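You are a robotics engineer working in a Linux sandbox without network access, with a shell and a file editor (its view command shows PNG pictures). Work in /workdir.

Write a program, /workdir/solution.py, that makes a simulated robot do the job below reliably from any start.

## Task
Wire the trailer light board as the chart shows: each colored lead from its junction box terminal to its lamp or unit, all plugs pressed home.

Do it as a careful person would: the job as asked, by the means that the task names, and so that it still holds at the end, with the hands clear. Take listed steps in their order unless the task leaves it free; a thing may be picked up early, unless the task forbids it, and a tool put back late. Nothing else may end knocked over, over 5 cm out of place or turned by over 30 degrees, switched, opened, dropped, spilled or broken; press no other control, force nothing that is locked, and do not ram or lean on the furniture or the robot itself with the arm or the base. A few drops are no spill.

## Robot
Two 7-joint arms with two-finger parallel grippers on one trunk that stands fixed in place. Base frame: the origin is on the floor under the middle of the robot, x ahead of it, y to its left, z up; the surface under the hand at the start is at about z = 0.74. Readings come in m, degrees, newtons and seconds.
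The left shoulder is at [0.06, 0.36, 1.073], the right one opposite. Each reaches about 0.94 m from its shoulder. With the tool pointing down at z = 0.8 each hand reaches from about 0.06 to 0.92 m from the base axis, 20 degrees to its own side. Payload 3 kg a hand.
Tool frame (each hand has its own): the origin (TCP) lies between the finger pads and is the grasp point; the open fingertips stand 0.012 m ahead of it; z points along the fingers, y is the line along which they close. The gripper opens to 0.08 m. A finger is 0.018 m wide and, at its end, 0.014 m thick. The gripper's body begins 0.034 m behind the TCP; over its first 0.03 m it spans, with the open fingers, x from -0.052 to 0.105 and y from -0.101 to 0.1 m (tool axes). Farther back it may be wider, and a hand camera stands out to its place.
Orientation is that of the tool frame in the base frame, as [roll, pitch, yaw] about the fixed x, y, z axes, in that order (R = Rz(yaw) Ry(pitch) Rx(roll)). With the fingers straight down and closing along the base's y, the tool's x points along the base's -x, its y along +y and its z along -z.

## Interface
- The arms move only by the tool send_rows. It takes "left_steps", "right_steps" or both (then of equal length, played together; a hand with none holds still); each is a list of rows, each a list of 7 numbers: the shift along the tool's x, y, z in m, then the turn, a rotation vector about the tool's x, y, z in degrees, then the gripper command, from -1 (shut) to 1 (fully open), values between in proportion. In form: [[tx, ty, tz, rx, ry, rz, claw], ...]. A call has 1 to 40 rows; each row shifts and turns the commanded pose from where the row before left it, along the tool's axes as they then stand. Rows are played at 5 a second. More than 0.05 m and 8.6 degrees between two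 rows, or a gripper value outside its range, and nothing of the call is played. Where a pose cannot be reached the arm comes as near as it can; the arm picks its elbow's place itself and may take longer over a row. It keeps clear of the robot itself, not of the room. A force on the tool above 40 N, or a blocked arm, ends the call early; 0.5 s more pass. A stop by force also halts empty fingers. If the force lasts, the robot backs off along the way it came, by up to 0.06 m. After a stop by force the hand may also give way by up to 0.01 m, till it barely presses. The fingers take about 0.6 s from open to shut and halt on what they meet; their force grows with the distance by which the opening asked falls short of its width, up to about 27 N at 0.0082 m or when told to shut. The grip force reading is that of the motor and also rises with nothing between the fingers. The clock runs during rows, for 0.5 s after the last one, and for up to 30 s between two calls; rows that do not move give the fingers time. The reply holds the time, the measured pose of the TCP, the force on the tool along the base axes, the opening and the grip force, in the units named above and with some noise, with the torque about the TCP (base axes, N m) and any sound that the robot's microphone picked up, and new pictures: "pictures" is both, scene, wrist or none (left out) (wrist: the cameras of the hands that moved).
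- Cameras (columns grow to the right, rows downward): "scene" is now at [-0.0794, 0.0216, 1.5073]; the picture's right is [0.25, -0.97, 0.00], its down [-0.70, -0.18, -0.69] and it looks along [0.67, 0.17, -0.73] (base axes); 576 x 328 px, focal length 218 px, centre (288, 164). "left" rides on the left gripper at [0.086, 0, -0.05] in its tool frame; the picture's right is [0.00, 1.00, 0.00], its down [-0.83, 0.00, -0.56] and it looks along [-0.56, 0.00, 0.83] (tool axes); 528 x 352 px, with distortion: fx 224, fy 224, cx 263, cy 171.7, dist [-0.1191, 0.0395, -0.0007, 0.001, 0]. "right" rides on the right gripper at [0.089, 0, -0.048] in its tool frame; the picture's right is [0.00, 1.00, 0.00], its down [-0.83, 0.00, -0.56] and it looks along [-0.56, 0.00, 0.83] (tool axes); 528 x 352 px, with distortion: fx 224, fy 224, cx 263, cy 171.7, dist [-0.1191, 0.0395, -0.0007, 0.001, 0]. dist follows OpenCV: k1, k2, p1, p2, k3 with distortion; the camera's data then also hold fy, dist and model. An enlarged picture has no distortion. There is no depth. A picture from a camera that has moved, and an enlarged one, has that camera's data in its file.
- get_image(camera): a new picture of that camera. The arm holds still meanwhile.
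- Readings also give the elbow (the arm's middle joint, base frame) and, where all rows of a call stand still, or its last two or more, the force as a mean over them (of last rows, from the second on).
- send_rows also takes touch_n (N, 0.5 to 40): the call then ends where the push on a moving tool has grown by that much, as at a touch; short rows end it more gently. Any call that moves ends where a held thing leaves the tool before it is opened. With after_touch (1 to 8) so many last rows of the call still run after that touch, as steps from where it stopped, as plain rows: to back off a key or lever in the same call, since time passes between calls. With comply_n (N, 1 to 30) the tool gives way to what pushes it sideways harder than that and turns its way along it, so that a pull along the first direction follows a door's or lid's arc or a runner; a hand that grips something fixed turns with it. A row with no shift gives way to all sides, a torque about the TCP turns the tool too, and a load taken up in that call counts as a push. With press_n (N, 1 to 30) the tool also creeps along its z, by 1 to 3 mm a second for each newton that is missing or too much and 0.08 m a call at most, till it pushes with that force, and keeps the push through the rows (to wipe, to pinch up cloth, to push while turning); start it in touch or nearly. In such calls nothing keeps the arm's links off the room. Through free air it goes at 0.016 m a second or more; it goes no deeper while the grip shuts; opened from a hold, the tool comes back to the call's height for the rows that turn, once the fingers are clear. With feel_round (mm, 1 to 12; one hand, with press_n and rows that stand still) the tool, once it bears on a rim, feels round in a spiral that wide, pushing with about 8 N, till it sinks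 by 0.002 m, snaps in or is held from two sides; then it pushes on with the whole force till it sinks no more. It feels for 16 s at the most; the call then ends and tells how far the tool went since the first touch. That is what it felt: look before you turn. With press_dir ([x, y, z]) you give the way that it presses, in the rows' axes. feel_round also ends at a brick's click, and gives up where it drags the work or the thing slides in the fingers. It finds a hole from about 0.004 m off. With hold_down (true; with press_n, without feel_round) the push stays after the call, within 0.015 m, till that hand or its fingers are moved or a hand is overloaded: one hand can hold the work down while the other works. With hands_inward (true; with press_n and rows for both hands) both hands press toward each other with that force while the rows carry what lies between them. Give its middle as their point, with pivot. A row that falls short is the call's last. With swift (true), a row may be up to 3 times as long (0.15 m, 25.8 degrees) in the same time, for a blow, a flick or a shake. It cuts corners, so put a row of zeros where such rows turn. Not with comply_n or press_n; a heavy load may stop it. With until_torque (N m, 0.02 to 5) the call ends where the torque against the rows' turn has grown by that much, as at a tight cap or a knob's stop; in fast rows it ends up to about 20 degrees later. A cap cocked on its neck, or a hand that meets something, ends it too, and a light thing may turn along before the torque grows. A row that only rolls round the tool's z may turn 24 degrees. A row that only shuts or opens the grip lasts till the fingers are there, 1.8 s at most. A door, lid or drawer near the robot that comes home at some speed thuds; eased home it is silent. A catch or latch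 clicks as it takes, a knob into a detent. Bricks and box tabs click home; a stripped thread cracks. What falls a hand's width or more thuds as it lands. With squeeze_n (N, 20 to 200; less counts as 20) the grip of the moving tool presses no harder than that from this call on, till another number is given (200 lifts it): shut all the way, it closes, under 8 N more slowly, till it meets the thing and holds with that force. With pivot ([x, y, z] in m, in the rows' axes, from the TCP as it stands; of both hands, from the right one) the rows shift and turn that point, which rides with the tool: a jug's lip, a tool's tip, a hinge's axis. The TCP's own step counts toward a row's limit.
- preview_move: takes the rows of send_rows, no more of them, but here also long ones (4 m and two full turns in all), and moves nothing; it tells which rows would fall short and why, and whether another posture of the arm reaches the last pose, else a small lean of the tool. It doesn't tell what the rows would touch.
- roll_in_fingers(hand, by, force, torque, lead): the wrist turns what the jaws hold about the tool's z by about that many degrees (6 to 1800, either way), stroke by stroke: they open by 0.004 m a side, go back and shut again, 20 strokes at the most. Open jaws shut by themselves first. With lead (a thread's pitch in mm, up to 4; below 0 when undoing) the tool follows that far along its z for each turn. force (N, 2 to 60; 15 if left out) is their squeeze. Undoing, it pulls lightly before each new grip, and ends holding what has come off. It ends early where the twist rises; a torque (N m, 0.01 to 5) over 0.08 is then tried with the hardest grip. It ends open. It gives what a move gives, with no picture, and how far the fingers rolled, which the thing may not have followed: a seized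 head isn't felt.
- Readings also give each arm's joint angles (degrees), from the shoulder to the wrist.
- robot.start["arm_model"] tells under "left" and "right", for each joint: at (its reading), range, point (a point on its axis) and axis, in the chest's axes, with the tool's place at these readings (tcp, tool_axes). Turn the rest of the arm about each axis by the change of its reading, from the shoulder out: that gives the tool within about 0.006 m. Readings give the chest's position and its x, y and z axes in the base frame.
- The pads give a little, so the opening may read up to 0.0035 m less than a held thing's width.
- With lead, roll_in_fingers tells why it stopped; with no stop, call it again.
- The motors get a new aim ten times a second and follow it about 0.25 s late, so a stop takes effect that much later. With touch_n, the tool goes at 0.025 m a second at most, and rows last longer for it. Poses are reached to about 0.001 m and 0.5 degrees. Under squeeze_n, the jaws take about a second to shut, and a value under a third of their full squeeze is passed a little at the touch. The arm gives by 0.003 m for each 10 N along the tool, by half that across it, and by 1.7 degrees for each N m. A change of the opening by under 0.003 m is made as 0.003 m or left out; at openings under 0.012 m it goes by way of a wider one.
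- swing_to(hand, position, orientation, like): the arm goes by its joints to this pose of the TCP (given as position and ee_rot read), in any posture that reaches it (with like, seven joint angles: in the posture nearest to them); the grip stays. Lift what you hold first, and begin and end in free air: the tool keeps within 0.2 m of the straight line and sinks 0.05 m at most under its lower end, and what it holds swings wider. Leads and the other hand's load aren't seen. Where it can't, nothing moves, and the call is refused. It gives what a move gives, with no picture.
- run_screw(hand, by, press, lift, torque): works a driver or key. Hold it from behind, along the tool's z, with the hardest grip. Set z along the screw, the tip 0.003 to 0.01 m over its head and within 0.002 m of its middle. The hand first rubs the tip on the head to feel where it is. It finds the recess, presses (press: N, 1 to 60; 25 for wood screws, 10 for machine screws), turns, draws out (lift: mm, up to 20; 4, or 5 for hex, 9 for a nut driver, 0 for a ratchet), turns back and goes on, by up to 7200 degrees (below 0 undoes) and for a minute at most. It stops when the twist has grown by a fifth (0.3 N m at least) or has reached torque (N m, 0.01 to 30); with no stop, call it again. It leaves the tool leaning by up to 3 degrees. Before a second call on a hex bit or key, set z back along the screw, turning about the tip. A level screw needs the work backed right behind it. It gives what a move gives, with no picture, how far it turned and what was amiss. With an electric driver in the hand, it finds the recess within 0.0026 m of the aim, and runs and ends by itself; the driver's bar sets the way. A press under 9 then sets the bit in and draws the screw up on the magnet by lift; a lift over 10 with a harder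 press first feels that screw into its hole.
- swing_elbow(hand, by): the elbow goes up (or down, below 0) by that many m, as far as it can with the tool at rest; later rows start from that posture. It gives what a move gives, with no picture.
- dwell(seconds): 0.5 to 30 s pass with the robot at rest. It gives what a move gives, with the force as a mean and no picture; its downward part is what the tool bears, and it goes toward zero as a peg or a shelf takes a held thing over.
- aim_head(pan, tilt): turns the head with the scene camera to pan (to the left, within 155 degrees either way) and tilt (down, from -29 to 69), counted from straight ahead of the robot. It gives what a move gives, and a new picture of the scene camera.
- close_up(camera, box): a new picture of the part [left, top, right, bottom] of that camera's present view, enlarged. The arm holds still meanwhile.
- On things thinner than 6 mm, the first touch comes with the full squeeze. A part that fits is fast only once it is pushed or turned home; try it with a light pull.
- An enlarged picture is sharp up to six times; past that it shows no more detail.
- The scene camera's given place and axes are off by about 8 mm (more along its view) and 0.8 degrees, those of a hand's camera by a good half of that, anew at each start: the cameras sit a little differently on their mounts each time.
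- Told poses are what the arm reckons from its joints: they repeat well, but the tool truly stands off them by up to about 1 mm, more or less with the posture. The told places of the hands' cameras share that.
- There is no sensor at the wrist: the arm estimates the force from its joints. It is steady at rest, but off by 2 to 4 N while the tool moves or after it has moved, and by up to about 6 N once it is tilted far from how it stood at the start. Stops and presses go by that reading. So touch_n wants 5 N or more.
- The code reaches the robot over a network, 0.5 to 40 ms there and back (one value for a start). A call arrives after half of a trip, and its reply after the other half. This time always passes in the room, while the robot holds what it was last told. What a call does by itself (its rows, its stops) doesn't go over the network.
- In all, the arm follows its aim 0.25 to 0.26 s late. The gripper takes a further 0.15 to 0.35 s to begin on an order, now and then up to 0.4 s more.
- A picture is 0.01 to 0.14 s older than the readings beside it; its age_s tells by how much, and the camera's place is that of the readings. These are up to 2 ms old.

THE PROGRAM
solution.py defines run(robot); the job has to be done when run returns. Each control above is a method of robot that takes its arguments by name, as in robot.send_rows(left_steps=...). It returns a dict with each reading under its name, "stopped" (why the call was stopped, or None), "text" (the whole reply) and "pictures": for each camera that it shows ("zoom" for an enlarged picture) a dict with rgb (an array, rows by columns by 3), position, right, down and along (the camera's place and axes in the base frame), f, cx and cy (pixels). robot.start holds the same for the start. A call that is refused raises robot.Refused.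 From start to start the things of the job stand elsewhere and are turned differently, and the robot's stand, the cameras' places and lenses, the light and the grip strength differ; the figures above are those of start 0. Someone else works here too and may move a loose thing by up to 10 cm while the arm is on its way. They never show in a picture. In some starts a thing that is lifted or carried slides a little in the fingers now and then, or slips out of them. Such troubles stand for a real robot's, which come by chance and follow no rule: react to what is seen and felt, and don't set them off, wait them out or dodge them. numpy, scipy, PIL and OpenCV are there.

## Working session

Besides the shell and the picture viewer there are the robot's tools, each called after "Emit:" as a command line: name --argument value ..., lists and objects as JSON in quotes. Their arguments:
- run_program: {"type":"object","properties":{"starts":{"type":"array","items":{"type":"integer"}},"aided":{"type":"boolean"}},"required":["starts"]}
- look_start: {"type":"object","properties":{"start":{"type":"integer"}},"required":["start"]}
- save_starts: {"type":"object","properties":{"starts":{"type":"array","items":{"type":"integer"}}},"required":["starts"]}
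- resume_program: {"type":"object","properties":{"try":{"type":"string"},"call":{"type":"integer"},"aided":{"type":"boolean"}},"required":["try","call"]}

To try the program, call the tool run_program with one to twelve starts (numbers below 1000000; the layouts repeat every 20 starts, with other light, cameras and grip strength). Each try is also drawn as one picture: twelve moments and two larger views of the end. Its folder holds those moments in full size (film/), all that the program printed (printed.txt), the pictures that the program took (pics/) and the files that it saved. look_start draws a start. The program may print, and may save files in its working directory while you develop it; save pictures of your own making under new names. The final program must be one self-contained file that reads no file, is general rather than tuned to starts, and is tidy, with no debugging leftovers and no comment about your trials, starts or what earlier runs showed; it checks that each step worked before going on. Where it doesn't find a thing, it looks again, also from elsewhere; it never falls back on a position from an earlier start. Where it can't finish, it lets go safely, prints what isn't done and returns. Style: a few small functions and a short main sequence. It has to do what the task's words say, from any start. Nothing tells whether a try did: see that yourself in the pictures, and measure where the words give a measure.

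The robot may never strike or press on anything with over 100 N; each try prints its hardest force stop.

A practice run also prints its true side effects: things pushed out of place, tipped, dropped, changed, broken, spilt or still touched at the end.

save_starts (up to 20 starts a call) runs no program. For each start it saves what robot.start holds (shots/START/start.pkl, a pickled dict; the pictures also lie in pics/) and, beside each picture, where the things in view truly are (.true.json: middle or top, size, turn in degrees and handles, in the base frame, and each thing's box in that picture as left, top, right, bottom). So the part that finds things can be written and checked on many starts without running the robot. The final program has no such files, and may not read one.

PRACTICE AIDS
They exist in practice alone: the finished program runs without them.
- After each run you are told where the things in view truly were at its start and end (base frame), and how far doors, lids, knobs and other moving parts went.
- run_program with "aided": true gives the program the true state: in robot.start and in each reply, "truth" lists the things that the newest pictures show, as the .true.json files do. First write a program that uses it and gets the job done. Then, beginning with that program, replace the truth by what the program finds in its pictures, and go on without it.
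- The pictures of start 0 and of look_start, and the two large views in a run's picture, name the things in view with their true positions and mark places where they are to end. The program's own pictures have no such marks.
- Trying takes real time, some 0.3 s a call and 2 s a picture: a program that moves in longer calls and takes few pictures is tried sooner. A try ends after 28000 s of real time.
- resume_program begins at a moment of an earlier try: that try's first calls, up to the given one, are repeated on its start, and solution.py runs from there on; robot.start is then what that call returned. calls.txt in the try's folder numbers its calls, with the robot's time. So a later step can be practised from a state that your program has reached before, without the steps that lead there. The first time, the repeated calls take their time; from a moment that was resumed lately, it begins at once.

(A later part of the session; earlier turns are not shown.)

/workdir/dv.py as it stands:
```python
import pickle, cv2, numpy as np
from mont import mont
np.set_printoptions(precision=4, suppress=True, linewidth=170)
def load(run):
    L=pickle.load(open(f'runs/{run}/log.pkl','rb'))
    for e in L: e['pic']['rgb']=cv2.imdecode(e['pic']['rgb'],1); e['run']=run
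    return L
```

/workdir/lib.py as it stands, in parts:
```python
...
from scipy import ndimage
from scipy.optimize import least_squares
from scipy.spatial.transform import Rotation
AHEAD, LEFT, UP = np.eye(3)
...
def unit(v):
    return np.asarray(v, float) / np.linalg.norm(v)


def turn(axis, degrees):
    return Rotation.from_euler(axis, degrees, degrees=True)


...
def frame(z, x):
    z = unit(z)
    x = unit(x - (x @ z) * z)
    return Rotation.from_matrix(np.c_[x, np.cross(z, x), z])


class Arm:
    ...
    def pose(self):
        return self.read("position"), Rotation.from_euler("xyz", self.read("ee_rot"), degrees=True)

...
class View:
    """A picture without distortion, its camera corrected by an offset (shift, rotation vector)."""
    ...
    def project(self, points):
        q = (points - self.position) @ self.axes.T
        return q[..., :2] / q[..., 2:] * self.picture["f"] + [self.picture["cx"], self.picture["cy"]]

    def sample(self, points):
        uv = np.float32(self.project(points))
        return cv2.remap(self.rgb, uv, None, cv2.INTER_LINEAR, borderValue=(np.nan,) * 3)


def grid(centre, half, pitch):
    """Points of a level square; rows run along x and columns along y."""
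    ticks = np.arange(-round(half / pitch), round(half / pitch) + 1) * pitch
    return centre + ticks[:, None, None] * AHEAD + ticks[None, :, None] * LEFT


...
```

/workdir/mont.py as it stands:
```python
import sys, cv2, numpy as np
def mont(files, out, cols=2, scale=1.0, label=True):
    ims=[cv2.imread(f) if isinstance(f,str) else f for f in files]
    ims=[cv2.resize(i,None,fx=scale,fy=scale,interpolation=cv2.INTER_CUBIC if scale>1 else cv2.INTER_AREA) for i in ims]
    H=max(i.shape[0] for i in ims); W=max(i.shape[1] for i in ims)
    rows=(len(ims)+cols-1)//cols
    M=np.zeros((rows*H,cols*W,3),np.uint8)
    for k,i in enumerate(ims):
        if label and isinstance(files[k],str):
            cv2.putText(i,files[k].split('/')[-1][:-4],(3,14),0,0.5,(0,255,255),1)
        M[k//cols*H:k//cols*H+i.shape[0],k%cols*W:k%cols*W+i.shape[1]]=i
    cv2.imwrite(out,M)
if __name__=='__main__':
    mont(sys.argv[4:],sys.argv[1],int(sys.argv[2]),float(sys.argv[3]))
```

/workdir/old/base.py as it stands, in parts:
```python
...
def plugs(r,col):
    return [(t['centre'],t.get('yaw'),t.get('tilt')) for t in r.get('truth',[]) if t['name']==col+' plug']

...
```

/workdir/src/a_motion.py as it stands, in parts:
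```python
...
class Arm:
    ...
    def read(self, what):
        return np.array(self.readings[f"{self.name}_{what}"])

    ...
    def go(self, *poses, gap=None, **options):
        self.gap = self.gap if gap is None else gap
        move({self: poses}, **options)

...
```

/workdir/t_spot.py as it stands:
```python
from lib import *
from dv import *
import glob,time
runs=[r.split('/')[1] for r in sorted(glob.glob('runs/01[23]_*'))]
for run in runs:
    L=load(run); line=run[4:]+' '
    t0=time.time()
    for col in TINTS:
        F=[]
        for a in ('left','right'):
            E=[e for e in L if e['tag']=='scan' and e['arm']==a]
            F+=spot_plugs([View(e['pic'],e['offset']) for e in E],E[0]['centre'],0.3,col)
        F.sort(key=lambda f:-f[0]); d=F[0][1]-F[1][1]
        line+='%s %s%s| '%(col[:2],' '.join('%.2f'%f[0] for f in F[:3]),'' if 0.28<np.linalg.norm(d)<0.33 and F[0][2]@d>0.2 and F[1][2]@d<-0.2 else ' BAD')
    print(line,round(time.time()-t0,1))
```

View /workdir/view/a.png

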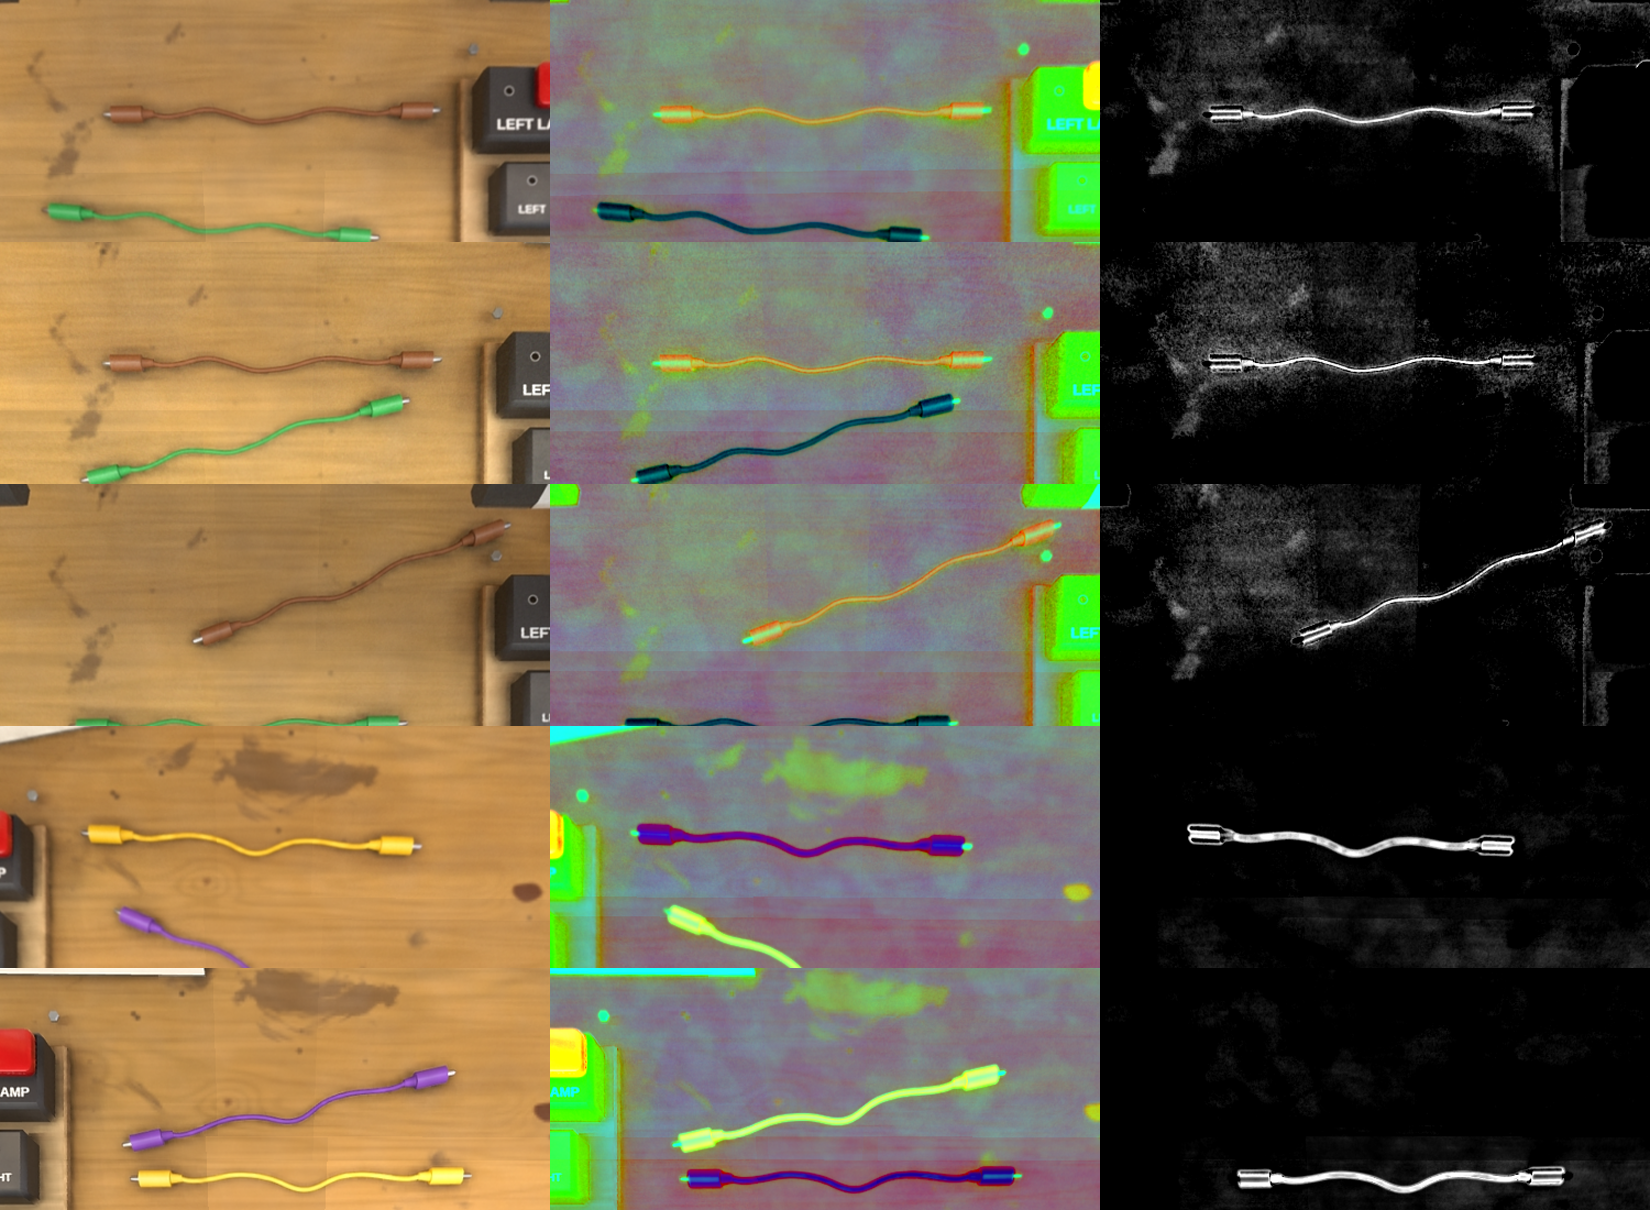

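```bash
cd /workdir; cat > src/c_plug.py <<'E'

# Colours against the wood: logarithms of red to green and of blue to green, and a share of the brightness.
TINTS = {"white": (-0.21, 0.40, 0.12), "brown": (0.20, 0.12, -0.08), "yellow": (-0.16, -0.45, 0.05),
         "blue": (-0.66, 0.95, -0.02), "purple": (0.17, 1.16, 0.03), "green": (-1.0, -0.16, -0.07),
         "wood": (0, 0, 0), "shade": (0.05, -0.1, -0.12), "stain": (-0.02, 0.13, -0.08),
         "grey": (-0.22, 0.5, -0.25), "orange": (0.65, -0.1, -0.1)}
# A plug's parts as (start, end, radius at the start, radius at the end), measured back from its tip.
PIN, BODY, RELIEF = (0, 0.009, 0.0027, 0.0027), (0.009, 0.038, 0.007, 0.007), (0.038, 0.048, 0.0043, 0.0027)


def tint_names(views, points):
    """The name of the nearest tint at each point."""
    total, seen = 0, 0
    for view in views:
        red, green, blue = view.rgb.transpose(2, 0, 1)
        wood = np.median(view.rgb[(red > 1.3 * blue) & (green > 1.15 * blue)], axis=0)
        r, g, b = np.log((view.sample(points) + 10) / (wood + 10)).transpose(2, 0, 1)
        total, seen = total + np.nan_to_num(np.dstack([r - g, b - g, 0.1 * (r + g + b)])), seen + np.isfinite(r)
    tint = total / np.maximum(seen, 1)[..., None]
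    return np.array(list(TINTS))[np.linalg.norm(tint[:, :, None] - list(TINTS.values()), axis=3).argmin(2)]


def spot_plugs(views, centre, half, colour):
    """Plugs of this colour as (score, tip, direction), best first: a body on the wood with a cord at its rear."""
    points, patch = grid(centre, half, 0.0015), grid(np.zeros(3), 0.039, 0.0015)
    names, directions = tint_names(views, points), turn("z", np.arange(0, 360, 12)).apply(AHEAD)
    own, wood = np.float32(names == colour), np.float32(np.isin(names, ("wood", "shade", "stain")))
    scores = []
    for direction in directions:
        along, across = patch @ direction, abs(patch @ np.cross(UP, direction))
        rim = (abs(along - 0.006) < 0.021) & (across < 0.014) & ((along > 0.023) | (across > 0.01))
        parts = ((own, (abs(along) < 0.014) & (across < 0.0062)), (wood, rim),
                 (own, (abs(along + 0.027) < 0.008) & (across < 0.003)),
                 (own, (abs(along - 0.027) < 0.008) & (across < 0.003)))
        body, around, cord, front = (cv2.filter2D(mask, -1, np.float32(part / part.sum())) for mask, part in parts)
        scores.append(body ** 2 * around * np.clip(0.3 + cord - front, 0, 1))
    best, which = np.max(scores, axis=0), np.argmax(scores, axis=0)
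    found = []
    while best.max() > 0.2:
        peak = np.unravel_index(best.argmax(), best.shape)
        found.append((best[peak], points[peak] + 0.0235 * directions[which[peak]], directions[which[peak]]))
        best[np.linalg.norm(points - points[peak], axis=2) < 0.03] = 0
    return found


def outline(view, tip, axis):
    """A plug's outline in the picture, as curves: the sides of body and relief, the body's rims and the tip."""
    ray = unit(tip - 0.023 * axis - view.position)
    side = unit(np.cross(axis, ray))
    bulge = np.cross(axis, side) * np.sign(ray @ axis)
    t = np.linspace(0.08, 0.92, 16)[:, None]
    cos, sin = np.cos(np.pi * t), np.sin(np.pi * t)
    curves = [tip - (start + (end - start) * t) * axis + sign * (first + (last - first) * t) * side
              for start, end, first, last in (BODY, RELIEF) for sign in (1, -1)]
    curves += [tip - back * axis + BODY[2] * (cos * side + sign * sin * bulge)
               for back, sign in ((BODY[0], 1), (BODY[1], -1))]
    curves.append(tip + PIN[2] * (cos * side + sin * np.cross(ray, side) * np.sign(np.cross(ray, side) @ axis) - axis))
    return view.project(np.array(curves))


def edge_strength(view, blur):
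    """A function that tells how well the picture's edges follow the outline of a plug, from 0 to 1."""
    smooth = cv2.GaussianBlur(np.log(view.rgb + 20), None, blur)
    slopes = [cv2.Sobel(smooth, -1, dx, 1 - dx, scale=blur / 8) for dx in (1, 0)]

    def strength(tip, axis):
        curves = outline(view, tip, axis)
        along = np.gradient(curves, axis=1)
        along /= np.linalg.norm(along, axis=2, keepdims=True)
        dx, dy = (cv2.remap(slope, np.float32(curves), None, cv2.INTER_LINEAR) for slope in slopes)
        across = np.linalg.norm(dx * along[..., 1:] - dy * along[..., :1], axis=2)
        return np.average((across / (across + 0.1)).mean(1), weights=[2, 2, 0.5, 0.5, 1.5, 1, 0.5])

    return strength


def fit_plug(view, place, tries):
    """Fits the outline. place(x) gives tip and axis for three numbers (mm, mm, degrees); tries are x to begin at."""
    rough, fine = edge_strength(view, 2.5), edge_strength(view, 1.0)
    fits = []
    for x in sorted(tries, key=lambda x: -rough(*place(x)))[:4]:
        for strength, reach in ((rough, 0.8), (fine, 0.3)):
            x = minimize(lambda x: -strength(*place(x)), x, method="Nelder-Mead", options={
                "initial_simplex": x + reach * np.r_[np.zeros((1, 3)), np.diag([1, 1, 3])], "xatol": 0.03}).x
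        fits.append((fine(*place(x)), *place(x)))
    return max(fits, key=lambda fit: fit[0])


def spread(*ranges):
    return np.stack(np.meshgrid(*[np.arange(-reach, reach + 0.01, step) for reach, step in ranges]), -1).reshape(-1, 3)


def fit_lying(view, tip, direction):
    def place(x):
        axis = turn("z", x[2]).apply(direction)
        return tip + np.r_[x[:2], 0] / 1000 + 0.023 * (axis - direction), axis

    return fit_plug(view, place, spread((3, 1), (3, 1), (12, 4)))


def fit_held(view, pose, tip, axis):
    """Fits a plug that may have slid and turned between the pads, from tip and axis in the tool's frame."""
    def place(x):
        turned = turn("y", x[2]).apply(axis)
        slid = tip + 0.03 * (turned - axis) + (x[0] * axis + x[1] * np.cross(LEFT, axis)) / 1000
        return pose[0] + pose[1].apply(slid), pose[1].apply(turned)

    return fit_plug(view, place, spread((9, 1), (5, 1.25), (20, 5)))

E
sed -i 's/from scipy.optimize import least_squares/from scipy.optimize import least_squares, minimize/' src/a_motion.py
cat src/a_motion.py src/b_see.py src/c_plug.py > lib.py; python3 t_spot.py
cat > t_fit.py <<'E'
from lib import *
from dv import *
import sys,time
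tag=sys.argv[1]; ims=[]
for run in sys.argv[2:]:
  for e in load(run):
    if e['tag']!=tag: continue
    v=View(e['pic'],e['offset']); t0=time.time(); rot=Rotation.from_matrix(e['rot'])
    T=[t for t in e['truth'] if t['name']==e['col']+' plug']
    if tag=='near':
        F=spot_plugs([v],np.r_[e['point'][:2],0.747],0.06,e['col'])
        if not F: print('none'); continue
        q,tip,ax=fit_lying(v,*F[0][1:]); pre='%.2f'%F[0][0]
    else:
        ax0=turn('y',12).apply(UP); q,tip,ax=fit_held(v,(e['p'],rot),0.032*ax0+0.005*UP,ax0); pre=''
    c=tip-0.024*ax; t=min(T,key=lambda t:np.linalg.norm(t['centre']-c))
    yaw=np.degrees(np.arctan2(-ax[0],ax[1]))
    print(e['col'],e['arm'],pre,'q %.2f'%q,'err mm',((c-t['centre'])*1000).round(1),'yaw err %.1f'%((yaw-t['yaw']+90)%180-90) if tag=='near' else 'tilt %.1f'%np.degrees(np.arccos(-ax[2])),t['tilt'],'%.1fs'%(time.time()-t0),'' if tag=='near' else (rot.inv().apply(tip-e['p'])*1000).round(1))
    im=cv2.resize(e['pic']['rgb'][:,:,::-1],None,fx=2,fy=2,interpolation=cv2.INTER_CUBIC)
    O=outline(v,tip,ax)*2+0.5
    for p in O.reshape(-1,2): cv2.circle(im,(int(p[0]*16),int(p[1]*16)),16,(0,255,0),-1,shift=4)
    m=O.reshape(-1,2).mean(0).astype(int); x0=max(0,m[0]-110); y0=int(np.clip(m[1]-260,0,704-520)); ims.append(im[y0:y0+520,x0:x0+220].copy())
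mont(ims[:16],'view/a.png',8,1)
E
python3 t_fit.py near 012_start0 012_start2; python3 t_fit.py held 012_start0 012_start2
```

```text
start0 wh 1.00 0.99 0.73| br 0.60 0.45| ye 1.00 0.99 0.38| bl 0.94 0.76| pu 1.00 0.97 0.23| gr 1.00 0.99| wo 1.00 1.00 1.00 BAD| sh 0.97 0.97 0.95 BAD| st 1.00 1.00 1.00 BAD| gr 0.74 0.74 0.73 BAD| or 0.55 0.55 0.32 BAD|  31.5
start2 wh 1.00 0.88 0.72| br 0.63 0.44| ye 0.61 0.55 0.29| bl 0.96 0.90| pu 1.00 0.97 0.21| gr 0.93 0.91| wo 1.00 1.00 1.00 BAD| sh 1.00 0.97 0.97 BAD| st 1.00 1.00 1.00 BAD| gr 0.75 0.74 0.74 BAD| or 0.55 0.51 0.33 BAD|  31.9
start21 wh 1.00 1.00 0.77| br 0.55 0.49| ye 0.73 0.70 0.25| bl 0.99 0.88| pu 0.99 0.99 0.25| gr 0.94 0.84| wo 1.00 1.00 1.00 BAD| sh 0.96 0.89 0.87 BAD| st 1.00 1.00 1.00 BAD| gr 0.79 0.75 0.75 BAD| or 0.51 0.51 0.38 BAD|  31.4
start24 wh 0.93 0.92 0.72| br 0.52 0.49| ye 0.76 0.59 0.24| bl 0.86 0.79| pu 1.00 1.00 0.23| gr 0.97 0.97| wo 1.00 1.00 1.00 BAD| sh 0.92 0.87 0.87 BAD| st 1.00 1.00 1.00 BAD| gr 0.75 0.74 0.74 BAD| or 0.53 0.50 0.33 BAD|  31.2
start29 wh 0.99 0.92 0.74| br 0.69 0.38| ye 0.98 0.80 0.32| bl 0.96 0.94| pu 1.00 1.00 0.26| gr 0.95 0.89| wo 1.00 1.00 1.00 BAD| sh 0.94 0.94 0.86 BAD| st 1.00 1.00 1.00 BAD| gr 0.74 0.73 0.73 BAD| or 0.53 0.49 0.37 BAD|  34.2
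start30 wh 0.99 0.91 0.74| br 0.47 0.44| ye 1.00 0.99 0.32| bl 0.97 0.96| pu 1.00 1.00 0.21| gr 0.97 0.96| wo 1.00 1.00 1.00 BAD| sh 0.97 0.97 0.94 BAD| st 1.00 1.00 1.00 BAD| gr 0.76 0.75 0.75 BAD| or 0.51 0.51 0.24 BAD|  33.2
start31 wh 1.00 0.78 0.75| br 0.45 0.41| ye 1.00 0.99 0.36| bl 0.99 0.86| pu 1.00 0.99 0.22| gr 0.96 0.94| wo 1.00 1.00 1.00 BAD| sh 0.95 0.95 0.90 BAD| st 1.00 1.00 1.00 BAD| gr 0.74 0.74 0.74 BAD| or 0.50 0.49 0.32 BAD|  31.8
start33 wh 1.00 1.00 0.76| br 0.57 0.36 0.21| ye 1.00 0.98 0.37| bl 0.90 0.85| pu 0.96 0.91 0.23| gr 0.99 0.92| wo 1.00 1.00 1.00 BAD| sh 0.96 0.90 0.85 BAD| st 1.00 1.00 1.00| gr 0.74 0.74 0.73 BAD| or 0.52 0.52 0.30 BAD|  30.5
start34 wh 0.94 0.89 0.74| br 0.63 0.27| ye 0.77 0.60 0.29| bl 0.83 0.79| pu 1.00 1.00 0.21| gr 0.99 0.99| wo 1.00 1.00 1.00 BAD| sh 0.95 0.94 0.87 BAD| st 1.00 1.00 1.00 BAD| gr 0.75 0.74 0.74 BAD| or 0.57 0.52 0.38 BAD|  31.8
start35 wh 0.94 0.86 0.74| br 0.44 0.39| ye 1.00 0.61 0.22| bl 0.83 0.61| pu 1.00 0.98 0.26| gr 0.92 0.91| wo 1.00 1.00 1.00 BAD| sh 0.97 0.90 0.80 BAD| st 1.00 1.00 1.00 BAD| gr 0.75 0.75 0.74 BAD| or 0.53 0.50 0.31 BAD|  30.4
start36 wh 0.99 0.90 0.90 BAD| br 0.45 0.42| ye 0.80 0.64 0.26| bl 0.94 0.71| pu 0.99 0.99 0.22| gr 1.00 0.84| wo 1.00 1.00 1.00 BAD| sh 0.97 0.95 0.83 BAD| st 1.00 1.00 1.00 BAD| gr 0.74 0.74 0.74 BAD| or 0.55 0.51 0.37 BAD|  31.5
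start38 wh 0.92 0.89 0.73| br 0.60 0.38| ye 1.00 1.00 0.35| bl 0.94 0.90| pu 1.00 1.00 0.23| gr 0.92 0.87| wo 1.00 1.00 1.00 BAD| sh 0.89 0.89 0.86 BAD| st 1.00 1.00 1.00 BAD| gr 0.74 0.74 0.73 BAD| or 0.51 0.50 0.34 BAD|  31.5
blue right 0.88 q 0.59 err mm [-1.1  0.4  0. ] yaw err 3.4 90 0.4s 
blue right 0.96 q 0.62 err mm [-0.1  1.3 -2. ] yaw err 11.5 81 0.4s 
white left 0.90 q 0.64 err mm [-0.8 -0.8  0. ] yaw err -1.2 90 0.4s 
white right 0.96 q 0.63 err mm [-0.8  0.7  0. ] yaw err -0.8 90 0.4s 
white right 0.99 q 0.61 err mm [ 1.  3. -4.] yaw err 15.5 71 0.4s 
brown left 0.28 q 0.35 err mm [0.7 1.  0. ] yaw err -4.6 90 0.5s 
brown right 0.67 q 0.43 err mm [0.  1.6 0. ] yaw err -0.4 90 0.4s 
brown right 0.29 q 0.48 err mm [-3.3  4.1 -4. ] yaw err -29.7 70 0.5s 
purple right 0.92 q 0.55 err mm [-0.8  1.3  0. ] yaw err 3.6 90 0.4s 
purple right 0.99 q 0.57 err mm [-0.2  1.  -2. ] yaw err 14.0 81 0.4s 
blue right 0.99 q 0.59 err mm [0.4 0.9 0. ] yaw err 2.1 90 0.5s 
blue right 0.99 q 0.62 err mm [ 1.4  1.2 -2. ] yaw err 11.3 81 0.4s 
white left 0.80 q 0.64 err mm [ 0.2 -0.7  0. ] yaw err -0.7 90 0.4s 
white right 0.84 q 0.64 err mm [1.3 1.1 0. ] yaw err -0.2 90 0.4s 
white right 0.99 q 0.61 err mm [ 2.6  2.6 -3. ] yaw err 13.8 77 0.4s 
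brown left 0.24 q 0.35 err mm [1.3 1.8 0. ] yaw err -5.8 90 0.4s 
brown right 0.75 q 0.47 err mm [1.  1.4 0. ] yaw err 0.3 90 0.4s 
brown right 0.49 q 0.46 err mm [ 3.7  6.6 -4. ] yaw err 15.6 74 0.4s 
purple right 0.95 q 0.55 err mm [-0.2  0.9  0. ] yaw err 3.5 90 0.4s 
purple left 0.95 q 0.55 err mm [-0.7 -0.2  0. ] yaw err 48.0 90 0.4s 
purple left 0.99 q 0.56 err mm [ 2.7 -2.3 -6. ] yaw err -38.6 64 0.4s 
blue left  q 0.46 err mm [ 0.4 -7.7 -4.6] tilt 6.4 0 0.7s [ 2.1 -0.  41.6]
blue left  q 0.56 err mm [ 1.  -0.2 -1. ] tilt 0.9 1 0.6s [ 5.7 -0.  37.4]
white left  q 0.40 err mm [ 0.6 -7.2 -7.7] tilt 24.5 1 0.7s [-9.6  0.  44.7]
white left  q 0.55 err mm [ 1.   0.  -0.4] tilt 1.5 2 0.7s [ 5.2 -0.  37.7]
brown left  q 0.43 err mm [  0.6 -13.8  -9.1] tilt 1.6 2 0.8s [-5.2  0.  48. ]
brown left  q 0.46 err mm [ 8.2 -0.2 -4.9] tilt 10.6 5 0.8s [ 2.5 -0.  36.8]
purple left  q 0.42 err mm [  0.8 -14.9   3.5] tilt 17.9 1 0.7s [-16.1   0.   36.4]
purple left  q 0.54 err mm [ 4.7 -0.3 -3. ] tilt 4.3 2 0.6s [ 3.6 -0.  40. ]
blue left  q 0.59 err mm [ 0.3 -3.1 -2.8] tilt 3.4 1 0.6s [ 5.3 -0.  40.5]
blue left  q 0.38 err mm [ 8.7 -0.6 -6. ] tilt 1.3 1 0.7s [-1.4  0.  42.1]
white left  q 0.57 err mm [-0.3  1.4  0.2] tilt 1.0 1 0.8s [ 8.6 -0.  37.6]
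white left  q 0.47 err mm [ 3.5 -0.2 -2.1] tilt 4.7 2 0.7s [ 4.1  0.  36.2]
brown left  q 0.51 err mm [-0.2 -1.6 -0.6] tilt 11.2 1 0.7s [-0.   0.  37.7]
brown left  q 0.48 err mm [ 0.9 -0.2 -1.4] tilt 4.9 1 0.7s [ 4.1  0.  36.1]
```

View /workdir/view/a.png

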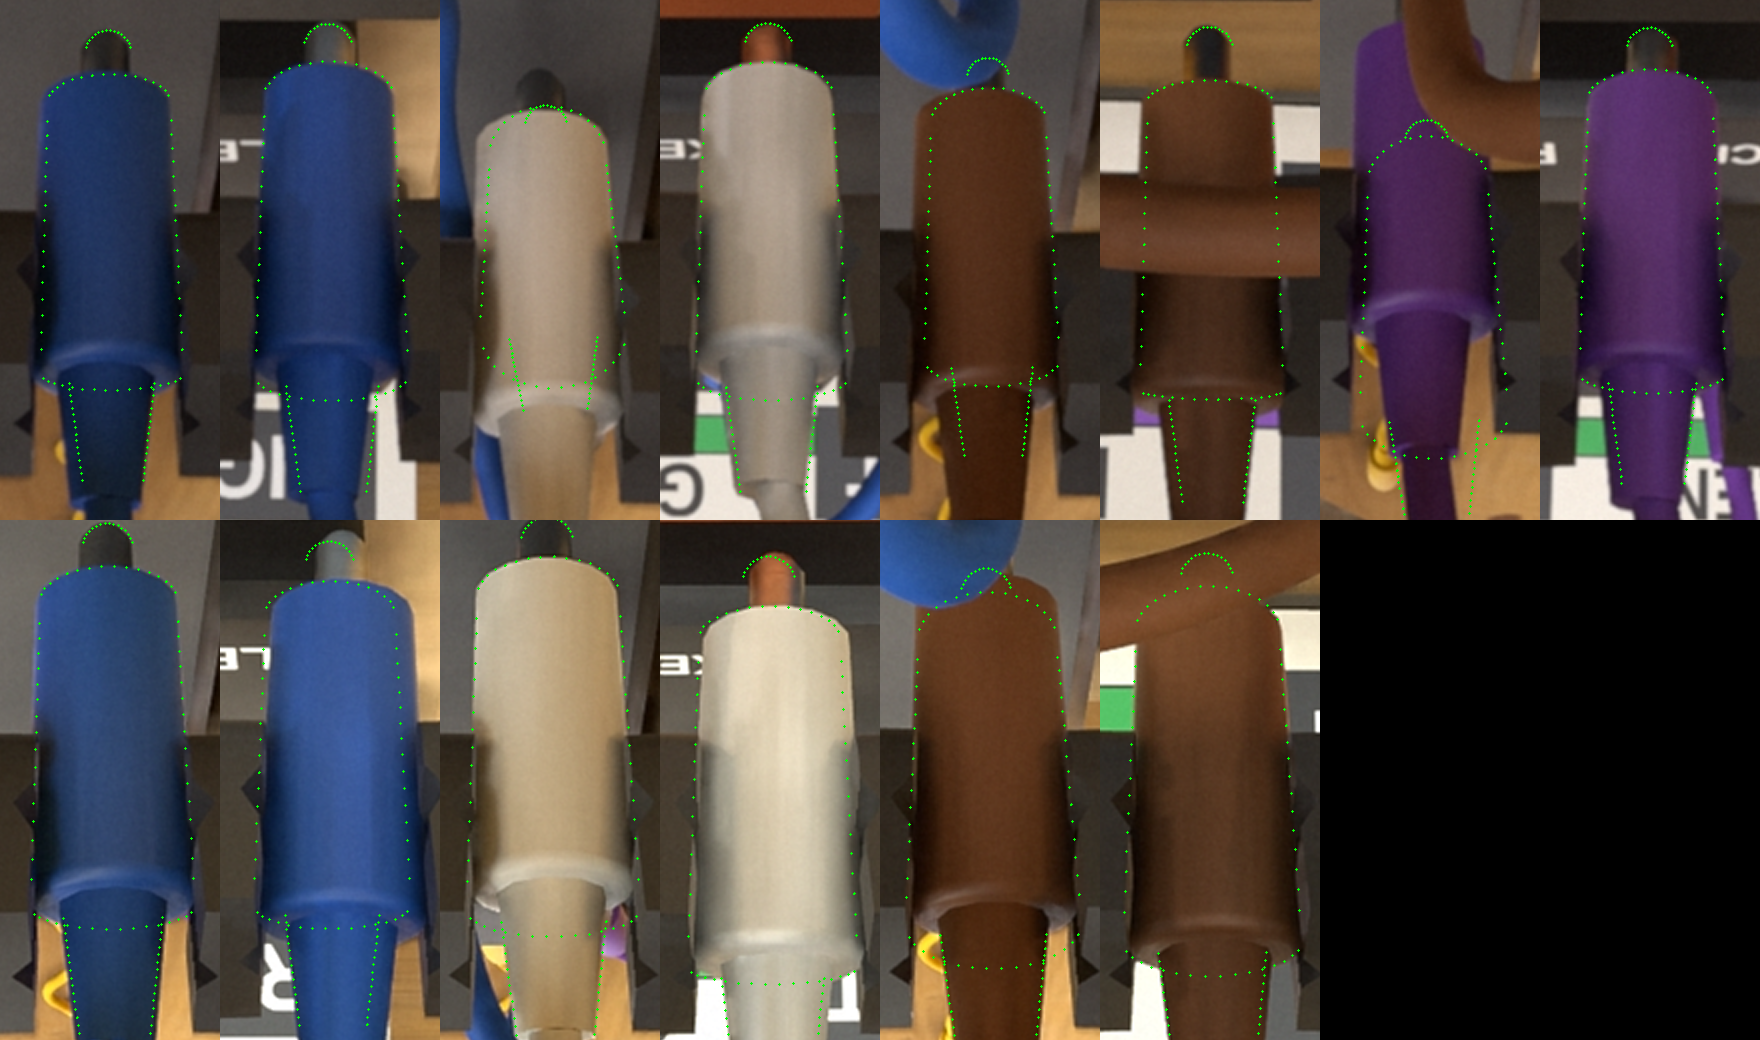

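```bash
cd /workdir
grep -n close_up runs/012_start2/calls.txt | sed -n 20,34p; sed -n 88,104p runs/012_start2/calls.txt; python3 - <<'E'
from dv import *
for e in load('012_start2')[:18]: print(e['tag'],e['arm'],e.get('col'),e['p'],e.get('S'),e['offset'])
E
```

```text
42:42 53.0 s close_up
47:47 61.7 s close_up
49:49 64.9 s close_up
58:58 84.3 s close_up
60:60 86.0 s close_up
65:65 95.8 s close_up
75:75 108.3 s close_up
78:78 111.6 s close_up
80:80 115.6 s close_up
89:89 133.2 s close_up
101:101 147.8 s close_up
104:104 151.9 s close_up
107:107 157.0 s close_up
120:120 185.8 s close_up
125:125 194.0 s close_up
88 133.2 s send_rows
89 133.2 s close_up
90 134.3 s send_rows
91 135.9 s send_rows
92 137.2 s send_rows
93 138.5 s send_rows
94 139.6 s send_rows
95 140.8 s send_rows
96 141.9 s send_rows
97 143.0 s send_rows
98 144.1 s send_rows
99 146.3 s send_rows
100 147.8 s send_rows
101 147.8 s close_up
102 150.3 s send_rows
103 151.9 s swing_to
104 151.9 s close_up
scan left None [0.6023 0.3607 1.1155] None [-0.0015  0.0009  0.0051 -0.0016 -0.0016 -0.003 ]
scan left None [0.6023 0.3607 1.1155] None [-0.0015  0.0009  0.0051 -0.0016 -0.0016 -0.003 ]
scan left None [0.6023 0.3607 1.1155] None [-0.0015  0.0009  0.0051 -0.0016 -0.0016 -0.003 ]
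scan left None [0.6023 0.3607 1.1155] None [-0.0015  0.0009  0.0051 -0.0016 -0.0016 -0.003 ]
scan right None [ 0.6024 -0.2999  1.1161] None [-0.0015  0.0011 -0.002  -0.0004  0.0026 -0.0017]
scan right None [ 0.6024 -0.2999  1.1161] None [-0.0015  0.0011 -0.002  -0.0004  0.0026 -0.0017]
scan right None [ 0.6024 -0.2999  1.1161] None [-0.0015  0.0011 -0.002  -0.0004  0.0026 -0.0017]
scan right None [ 0.6024 -0.2999  1.1161] None [-0.0015  0.0011 -0.002  -0.0004  0.0026 -0.0017]
near right blue [ 0.585  -0.4108  0.8334] None [-0.0015  0.0011 -0.002  -0.0004  0.0026 -0.0017]
side right blue [ 0.4487 -0.0604  1.0207] None [-0.0015  0.0011 -0.002  -0.0004  0.0026 -0.0017]
meet left blue [0.3825 0.0032 1.0758] None [-0.0015  0.0009  0.0051 -0.0016 -0.0016 -0.003 ]
laid right blue [ 0.4504 -0.0226  0.904 ] None [-0.0015  0.0011 -0.002  -0.0004  0.0026 -0.0017]
near right blue [0.5234 0.059  0.8341] None [-0.0015  0.0011 -0.002  -0.0004  0.0026 -0.0017]
held left blue [0.7054 0.0524 0.834 ] [0.7054 0.0506 0.7826] [-0.0015  0.0009  0.0051 -0.0016 -0.0016 -0.003 ]
after left blue [0.7052 0.0506 0.909 ] [0.7054 0.0506 0.7826] [-0.0015  0.0009  0.0051 -0.0016 -0.0016 -0.003 ]
side right blue [0.6255 0.0205 0.9184] None [-0.0015  0.0011 -0.002  -0.0004  0.0026 -0.0017]
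meet left blue [0.5614 0.0837 0.9729] None [-0.0015  0.0009  0.0051 -0.0016 -0.0016 -0.003 ]
held left blue [0.6253 0.1543 0.834 ] [0.6265 0.1536 0.7826] [-0.0015  0.0009  0.0051 -0.0016 -0.0016 -0.003 ]
```

```bash
cd /workdir; cat > src/x_ins.py <<'E'
np.set_printoptions(precision=1, suppress=True, linewidth=200)
def extras(r):
    return [l for l in r['text'].split('\n') if not l.startswith(('left_','right_','time_s','chest','head','stops so','left joints allow','right joints allow','picture','truth'))]
def run(robot):
    i=Arm(robot,dict(robot.start),'left'); i.gap=0
    p0,R=i.pose; f0=i.read('ft_force'); t0=i.read('wrist_torque'); base=p0-0.015*UP+np.array(OFF)/1000
    def show(tag):
        print(tag,round(i.readings['time_s'],1),(i.pose[0]-base)*1000,(i.pose[1]*R.inv()).as_rotvec(degrees=True),'F',i.read('ft_force')-f0,'T',(i.read('wrist_torque')-t0)*100,extras(i.readings))
        return 'snap' in i.readings['text']
    i.go((base+0.003*UP,R),rest=2); show('over')
    down=R.inv().apply(-UP).tolist(); still=[0,0,0,0,0,0,-1]
    if MODE=='feel':
        i.readings.update(robot.send_rows(left_steps=[still]*20,press_n=30,press_dir=down,feel_round=4)); show('feel')
    if MODE=='press':
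        for n in (8,16,24,30):
            i.readings.update(robot.send_rows(left_steps=[still]*8,press_n=n,press_dir=down,hold_down=True))
            if show('press'): break
    if MODE=='servo':
        out=unit((base-i.shoulder)*[1,1,0])
        i.go((base-0.003*UP,R),rest=2,step=0.003,loose=True); show('in')
        for k in range(12):
            f=(i.read('ft_force')-f0)[2]; df=min(6,31-f); p=i.pose[0]
            i.go((np.r_[base[:2],p[2]]-df*(UP/3200+out*FF),R),rest=2,loose=True)
            if show('push'): break
    r=robot.get_image(camera='left'); print([(t['centre'],t['tilt']) for t in r['truth'] if t['name']=='blue plug'])
E
mk(){ (cat src/a_motion.py src/x_ins.py; echo "MODE='$1'; OFF=$2; FF=${3:-0.000125}") > solution.py; }; declare -f mk > mk.sh; mk servo "(0,0,0)"
```

```text
(no output)
```

Emit:
resume_program --try "012_start2" --call 88 --aided true

```text
start 2: the program ran to its end; ended at 146 s after 12 calls; force stops 0; side effects: tl blue lead a is still touched; picture: runs/014_start2/film.png
truly, at the start (base frame, m): yellow lead middle [0.694, -0.332, 0.743]; yellow plug middle [0.693, -0.201, 0.747], turned 4.0 degrees; yellow plug middle [0.696, -0.463, 0.747], turned 177.0 degrees; white lead middle [0.614, 0.376, 0.743]; white plug middle [0.61, 0.507, 0.747], turned 2.0 degrees; white plug middle [0.617, 0.245, 0.747], turned -179.0 degrees; blue lead middle [0.546, -0.272, 0.743]; blue plug middle [0.51, -0.147, 0.747], turned 19.0 degrees; blue plug middle [0.582, -0.398, 0.747], turned -166.0 degrees; brown lead middle [0.783, 0.402, 0.743]; brown plug middle [0.809, 0.53, 0.747], turned -11.0 degrees; brown plug middle [0.757, 0.274, 0.747], turned 168.0 degrees; purple lead middle [0.756, -0.321, 0.743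]; purple plug middle [0.728, -0.194, 0.747], turned 15.0 degrees; purple plug middle [0.785, -0.449, 0.747], turned -171.0 degrees; green lead middle [0.558, 0.384, 0.743]
truly, at the end (base frame, m): yellow lead middle [0.694, -0.332, 0.743]; yellow plug middle [0.693, -0.201, 0.747], turned 4.0 degrees; yellow plug middle [0.696, -0.463, 0.747], turned 177.0 degrees; white lead middle [0.614, 0.376, 0.743]; white plug middle [0.617, 0.245, 0.747], turned -179.0 degrees; blue lead middle [0.674, 0.124, 0.838]; blue plug middle [0.626, 0.155, 0.797], turned 119.0 degrees; blue plug middle [0.705, 0.051, 0.797], turned 178.0 degrees; brown lead middle [0.783, 0.402, 0.743]; brown plug middle [0.757, 0.274, 0.747], turned 168.0 degrees; purple lead middle [0.756, -0.321, 0.743]; purple plug middle [0.728, -0.194, 0.747], turned 15.0 degrees; purple plug middle [0.785, -0.449, 0.747], turned -171.0 degrees; green lead middle [0.558, 0.384, 0.743]; green plug middle [0.564, 0.253, 0.747], turned -178.0 degrees; wiring chart middle [0.977, -0.036, 0.873], turned -90.0 degrees
over 134.3 [-0.3  0.1  2.7] [ 0.   0.  -0.1] F [ 1.8  1.7 -0.7] T [-17.  13.  -9.] []
in 135.6 [-0.2 -0.8 -1.9] [-0.2 -0.1 -0.1] F [ 0.9 -2.1  1.1] T [-12.   3.  -2.] []
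push 136.8 [-0.2 -0.5 -3. ] [ 0.  -0.2  0.3] F [ 0.9 -3.3  2.3] T [-28.   3.   0.] []
push 137.9 [ 0.  -0.6 -3.6] [ 0.1  0.  -0.3] F [ 3.  -2.9  3. ] T [-34.  -9.   4.] []
push 139.0 [-0.6 -0.1 -4.3] [-0.4 -0.3  0.1] F [ 2.3 -4.7  6.3] T [-33.  -9.   3.] []
push 140.1 [-0.4 -0.2 -4.5] [-0.1 -0.1 -0.2] F [ 2.3 -5.8  8. ] T [-40.   2.  -2.] []
push 141.2 [-0.5 -0.1 -5.7] [-0.1 -0.3 -0.1] F [ 3.3 -5.9 11.2] T [-41.  -4.  -1.] []
push 142.4 [-0.3 -0.3 -6.2] [0.2 0.2 0.2] F [ 3.1 -5.6 12.6] T [-31.   4.  -3.] []
push 143.5 [-0.4  0.1 -6.8] [-0.1 -0.  -0. ] F [ 2.4 -6.7 14.3] T [-30.   6.   2.] []
push 144.6 [-0.5  0.2 -7.2] [-0.1 -0.  -0. ] F [ 0.9 -7.3 17.5] T [-25.   3.   1.] []
push 145.8 [ -0.8   0.1 -10.8] [-0.1 -0.1 -0. ] F [ 4.1 -7.8 14.1] T [-36.  -3.   8.] ['heard: snap']
[([0.626, 0.155, 0.797], 1), ([0.705, 0.051, 0.797], 0)]
```

```bash
cd /workdir; . mk.sh; mk feel "(2,1.5,0)"
```

```text
(no output)
```

Emit:
resume_program --try "012_start2" --call 88 --aided true

```text
start 2: the program ran to its end; ended at 139 s after 3 calls; force stops 0; side effects: tl blue lead a is still touched; picture: runs/015_start2/film.png
truly, at the start (base frame, m): yellow lead middle [0.694, -0.332, 0.743]; yellow plug middle [0.693, -0.201, 0.747], turned 4.0 degrees; yellow plug middle [0.696, -0.463, 0.747], turned 177.0 degrees; white lead middle [0.614, 0.376, 0.743]; white plug middle [0.61, 0.507, 0.747], turned 2.0 degrees; white plug middle [0.617, 0.245, 0.747], turned -179.0 degrees; blue lead middle [0.546, -0.272, 0.743]; blue plug middle [0.51, -0.147, 0.747], turned 19.0 degrees; blue plug middle [0.582, -0.398, 0.747], turned -166.0 degrees; brown lead middle [0.783, 0.402, 0.743]; brown plug middle [0.809, 0.53, 0.747], turned -11.0 degrees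; brown plug middle [0.757, 0.274, 0.747], turned 168.0 degrees; purple lead middle [0.756, -0.321, 0.743]; purple plug middle [0.728, -0.194, 0.747], turned 15.0 degrees; purple plug middle [0.785, -0.449, 0.747], turned -171.0 degrees; green lead middle [0.558, 0.384, 0.743]
truly, at the end (base frame, m): yellow lead middle [0.694, -0.332, 0.743]; yellow plug middle [0.693, -0.201, 0.747], turned 4.0 degrees; yellow plug middle [0.696, -0.463, 0.747], turned 177.0 degrees; white lead middle [0.614, 0.376, 0.743]; white plug middle [0.617, 0.245, 0.747], turned -179.0 degrees; blue lead middle [0.678, 0.124, 0.839]; blue plug middle [0.628, 0.154, 0.801], turned 119.0 degrees; blue plug middle [0.705, 0.051, 0.797], turned 178.0 degrees; brown lead middle [0.783, 0.402, 0.743]; brown plug middle [0.757, 0.274, 0.747], turned 168.0 degrees; purple lead middle [0.756, -0.321, 0.743]; purple plug middle [0.728, -0.194, 0.747], turned 15.0 degrees; purple plug middle [0.785, -0.449, 0.747], turned -171.0 degrees; green lead middle [0.558, 0.384, 0.743]; green plug middle [0.564, 0.253, 0.747], turned -178.0 degrees; wiring chart middle [0.977, -0.036, 0.873], turned -90.0 degrees
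over 134.3 [-0.6  0.1  2.9] [ 0.   0.  -0.1] F [ 0.7  2.  -0.5] T [-18.   0.  -7.] []
feel 138.7 [ 0.2 -2.5 -7.2] [ 0.2 -0.3 -0.1] F [-0.2  1.5  1. ] T [-13.   7.   8.] ['the left tool went since the first touch: [0.0004, -0.0023, -0.0053]', 'stopped in row 20 (left hand): it sank and bears again, or is held from two sides; the commanded pose is now the measured one']
[([0.628, 0.154, 0.801], 6), ([0.705, 0.051, 0.797], 0)]
```

```bash
cd /workdir
cat > t_brown.py <<'E'
from lib import *
from dv import *
import glob
from scipy.cluster.vq import kmeans2
A={k:[] for k in('brown','yellow','halo')}
for run in [r.split('/')[1] for r in sorted(glob.glob('runs/01[23]_*'))]:
    for e in load(run):
        if e['tag'] not in('scan','near'): continue
        v=View(e['pic'],e['offset']); red,green,blue=v.rgb.transpose(2,0,1); wood=np.median(v.rgb[(red>1.3*blue)&(green>1.15*blue)],0)
        for t in e['truth']:
            if t['name'] in('brown plug','yellow plug') and t['tilt']==90:
                c=np.array(t['centre']); d=turn('z',t['yaw']).apply(LEFT); n=np.cross(UP,d)
                for k,w in ((t['name'][:-5],np.linspace(-.0055,.0055,12)),('halo',np.r_[-.014:-.0095:.001,.010:.0145:.001])):
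                    px=v.sample(c+np.linspace(-.009,.009,7)[:,None,None]*d+w[None,:,None]*n).reshape(-1,3)
                    if not np.isnan(px).any():
                        r,g,b=np.log((px+10)/(wood+10)).T; A[k].append(np.c_[r-g,b-g,.1*(r+g+b)])
for k,v in A.items():
    v=np.vstack(v); c,l=kmeans2(v,4,seed=1,minit='++'); print(k); print(np.c_[c,np.bincount(l)/len(l)].round(2))
L=load('013_start36')
for a in('left','right'):
    E=[e for e in L if e['tag']=='scan' and e['arm']==a]
    print([(round(float(s),2),(t-L[0]['board'][:3]).round(3)) for s,t,d in spot_plugs([View(e['pic'],e['offset']) for e in E],E[0]['centre'],0.3,'white')])
E
python3 t_brown.py
```

```text
brown
[[ 0.12  0.16 -0.05  0.24]
 [ 0.17  0.07 -0.09  0.28]
 [ 0.06  0.24 -0.    0.29]
 [ 0.2  -0.   -0.14  0.19]]
yellow
[[-0.13 -0.47  0.04  0.31]
 [-0.2  -0.23  0.08  0.41]
 [-0.06 -0.75 -0.01  0.21]
 [-0.   -1.07 -0.06  0.07]]
halo
[[ 0.04 -0.06 -0.07  0.29]
 [ 0.03 -0.38 -0.08  0.02]
 [-0.01  0.08 -0.07  0.28]
 [ 0.01  0.02 -0.05  0.4 ]]
[(0.99, array([-0.077,  0.378, -0.036])), (0.9, array([ 0.206,  0.12 , -0.036])), (0.9, array([-0.216,  0.1  , -0.036])), (0.68, array([-0.111,  0.135, -0.036])), (0.65, array([-0.058,  0.132, -0.036])), (0.47, array([-0.117,  0.089, -0.036])), (0.46, array([ 0.199,  0.072, -0.036])), (0.38, array([-0.04 ,  0.062, -0.036]))]
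[(0.73, array([ 0.194, -0.318, -0.036])), (0.51, array([-0.055, -0.129, -0.036])), (0.5, array([ 0.194, -0.144, -0.036])), (0.48, array([ 0.194, -0.054, -0.036])), (0.47, array([ 0.189, -0.287, -0.036])), (0.47, array([ 0.191, -0.236, -0.036])), (0.47, array([ 0.192, -0.188, -0.036])), (0.44, array([ 0.252, -0.313, -0.036])), (0.44, array([ 0.312, -0.314, -0.036])), (0.42, array([ 0.239, -0.313, -0.036])), (0.39, array([-0.039, -0.07 , -0.036])), (0.37, array([ 0.317, -0.318, -0.036]))]
```

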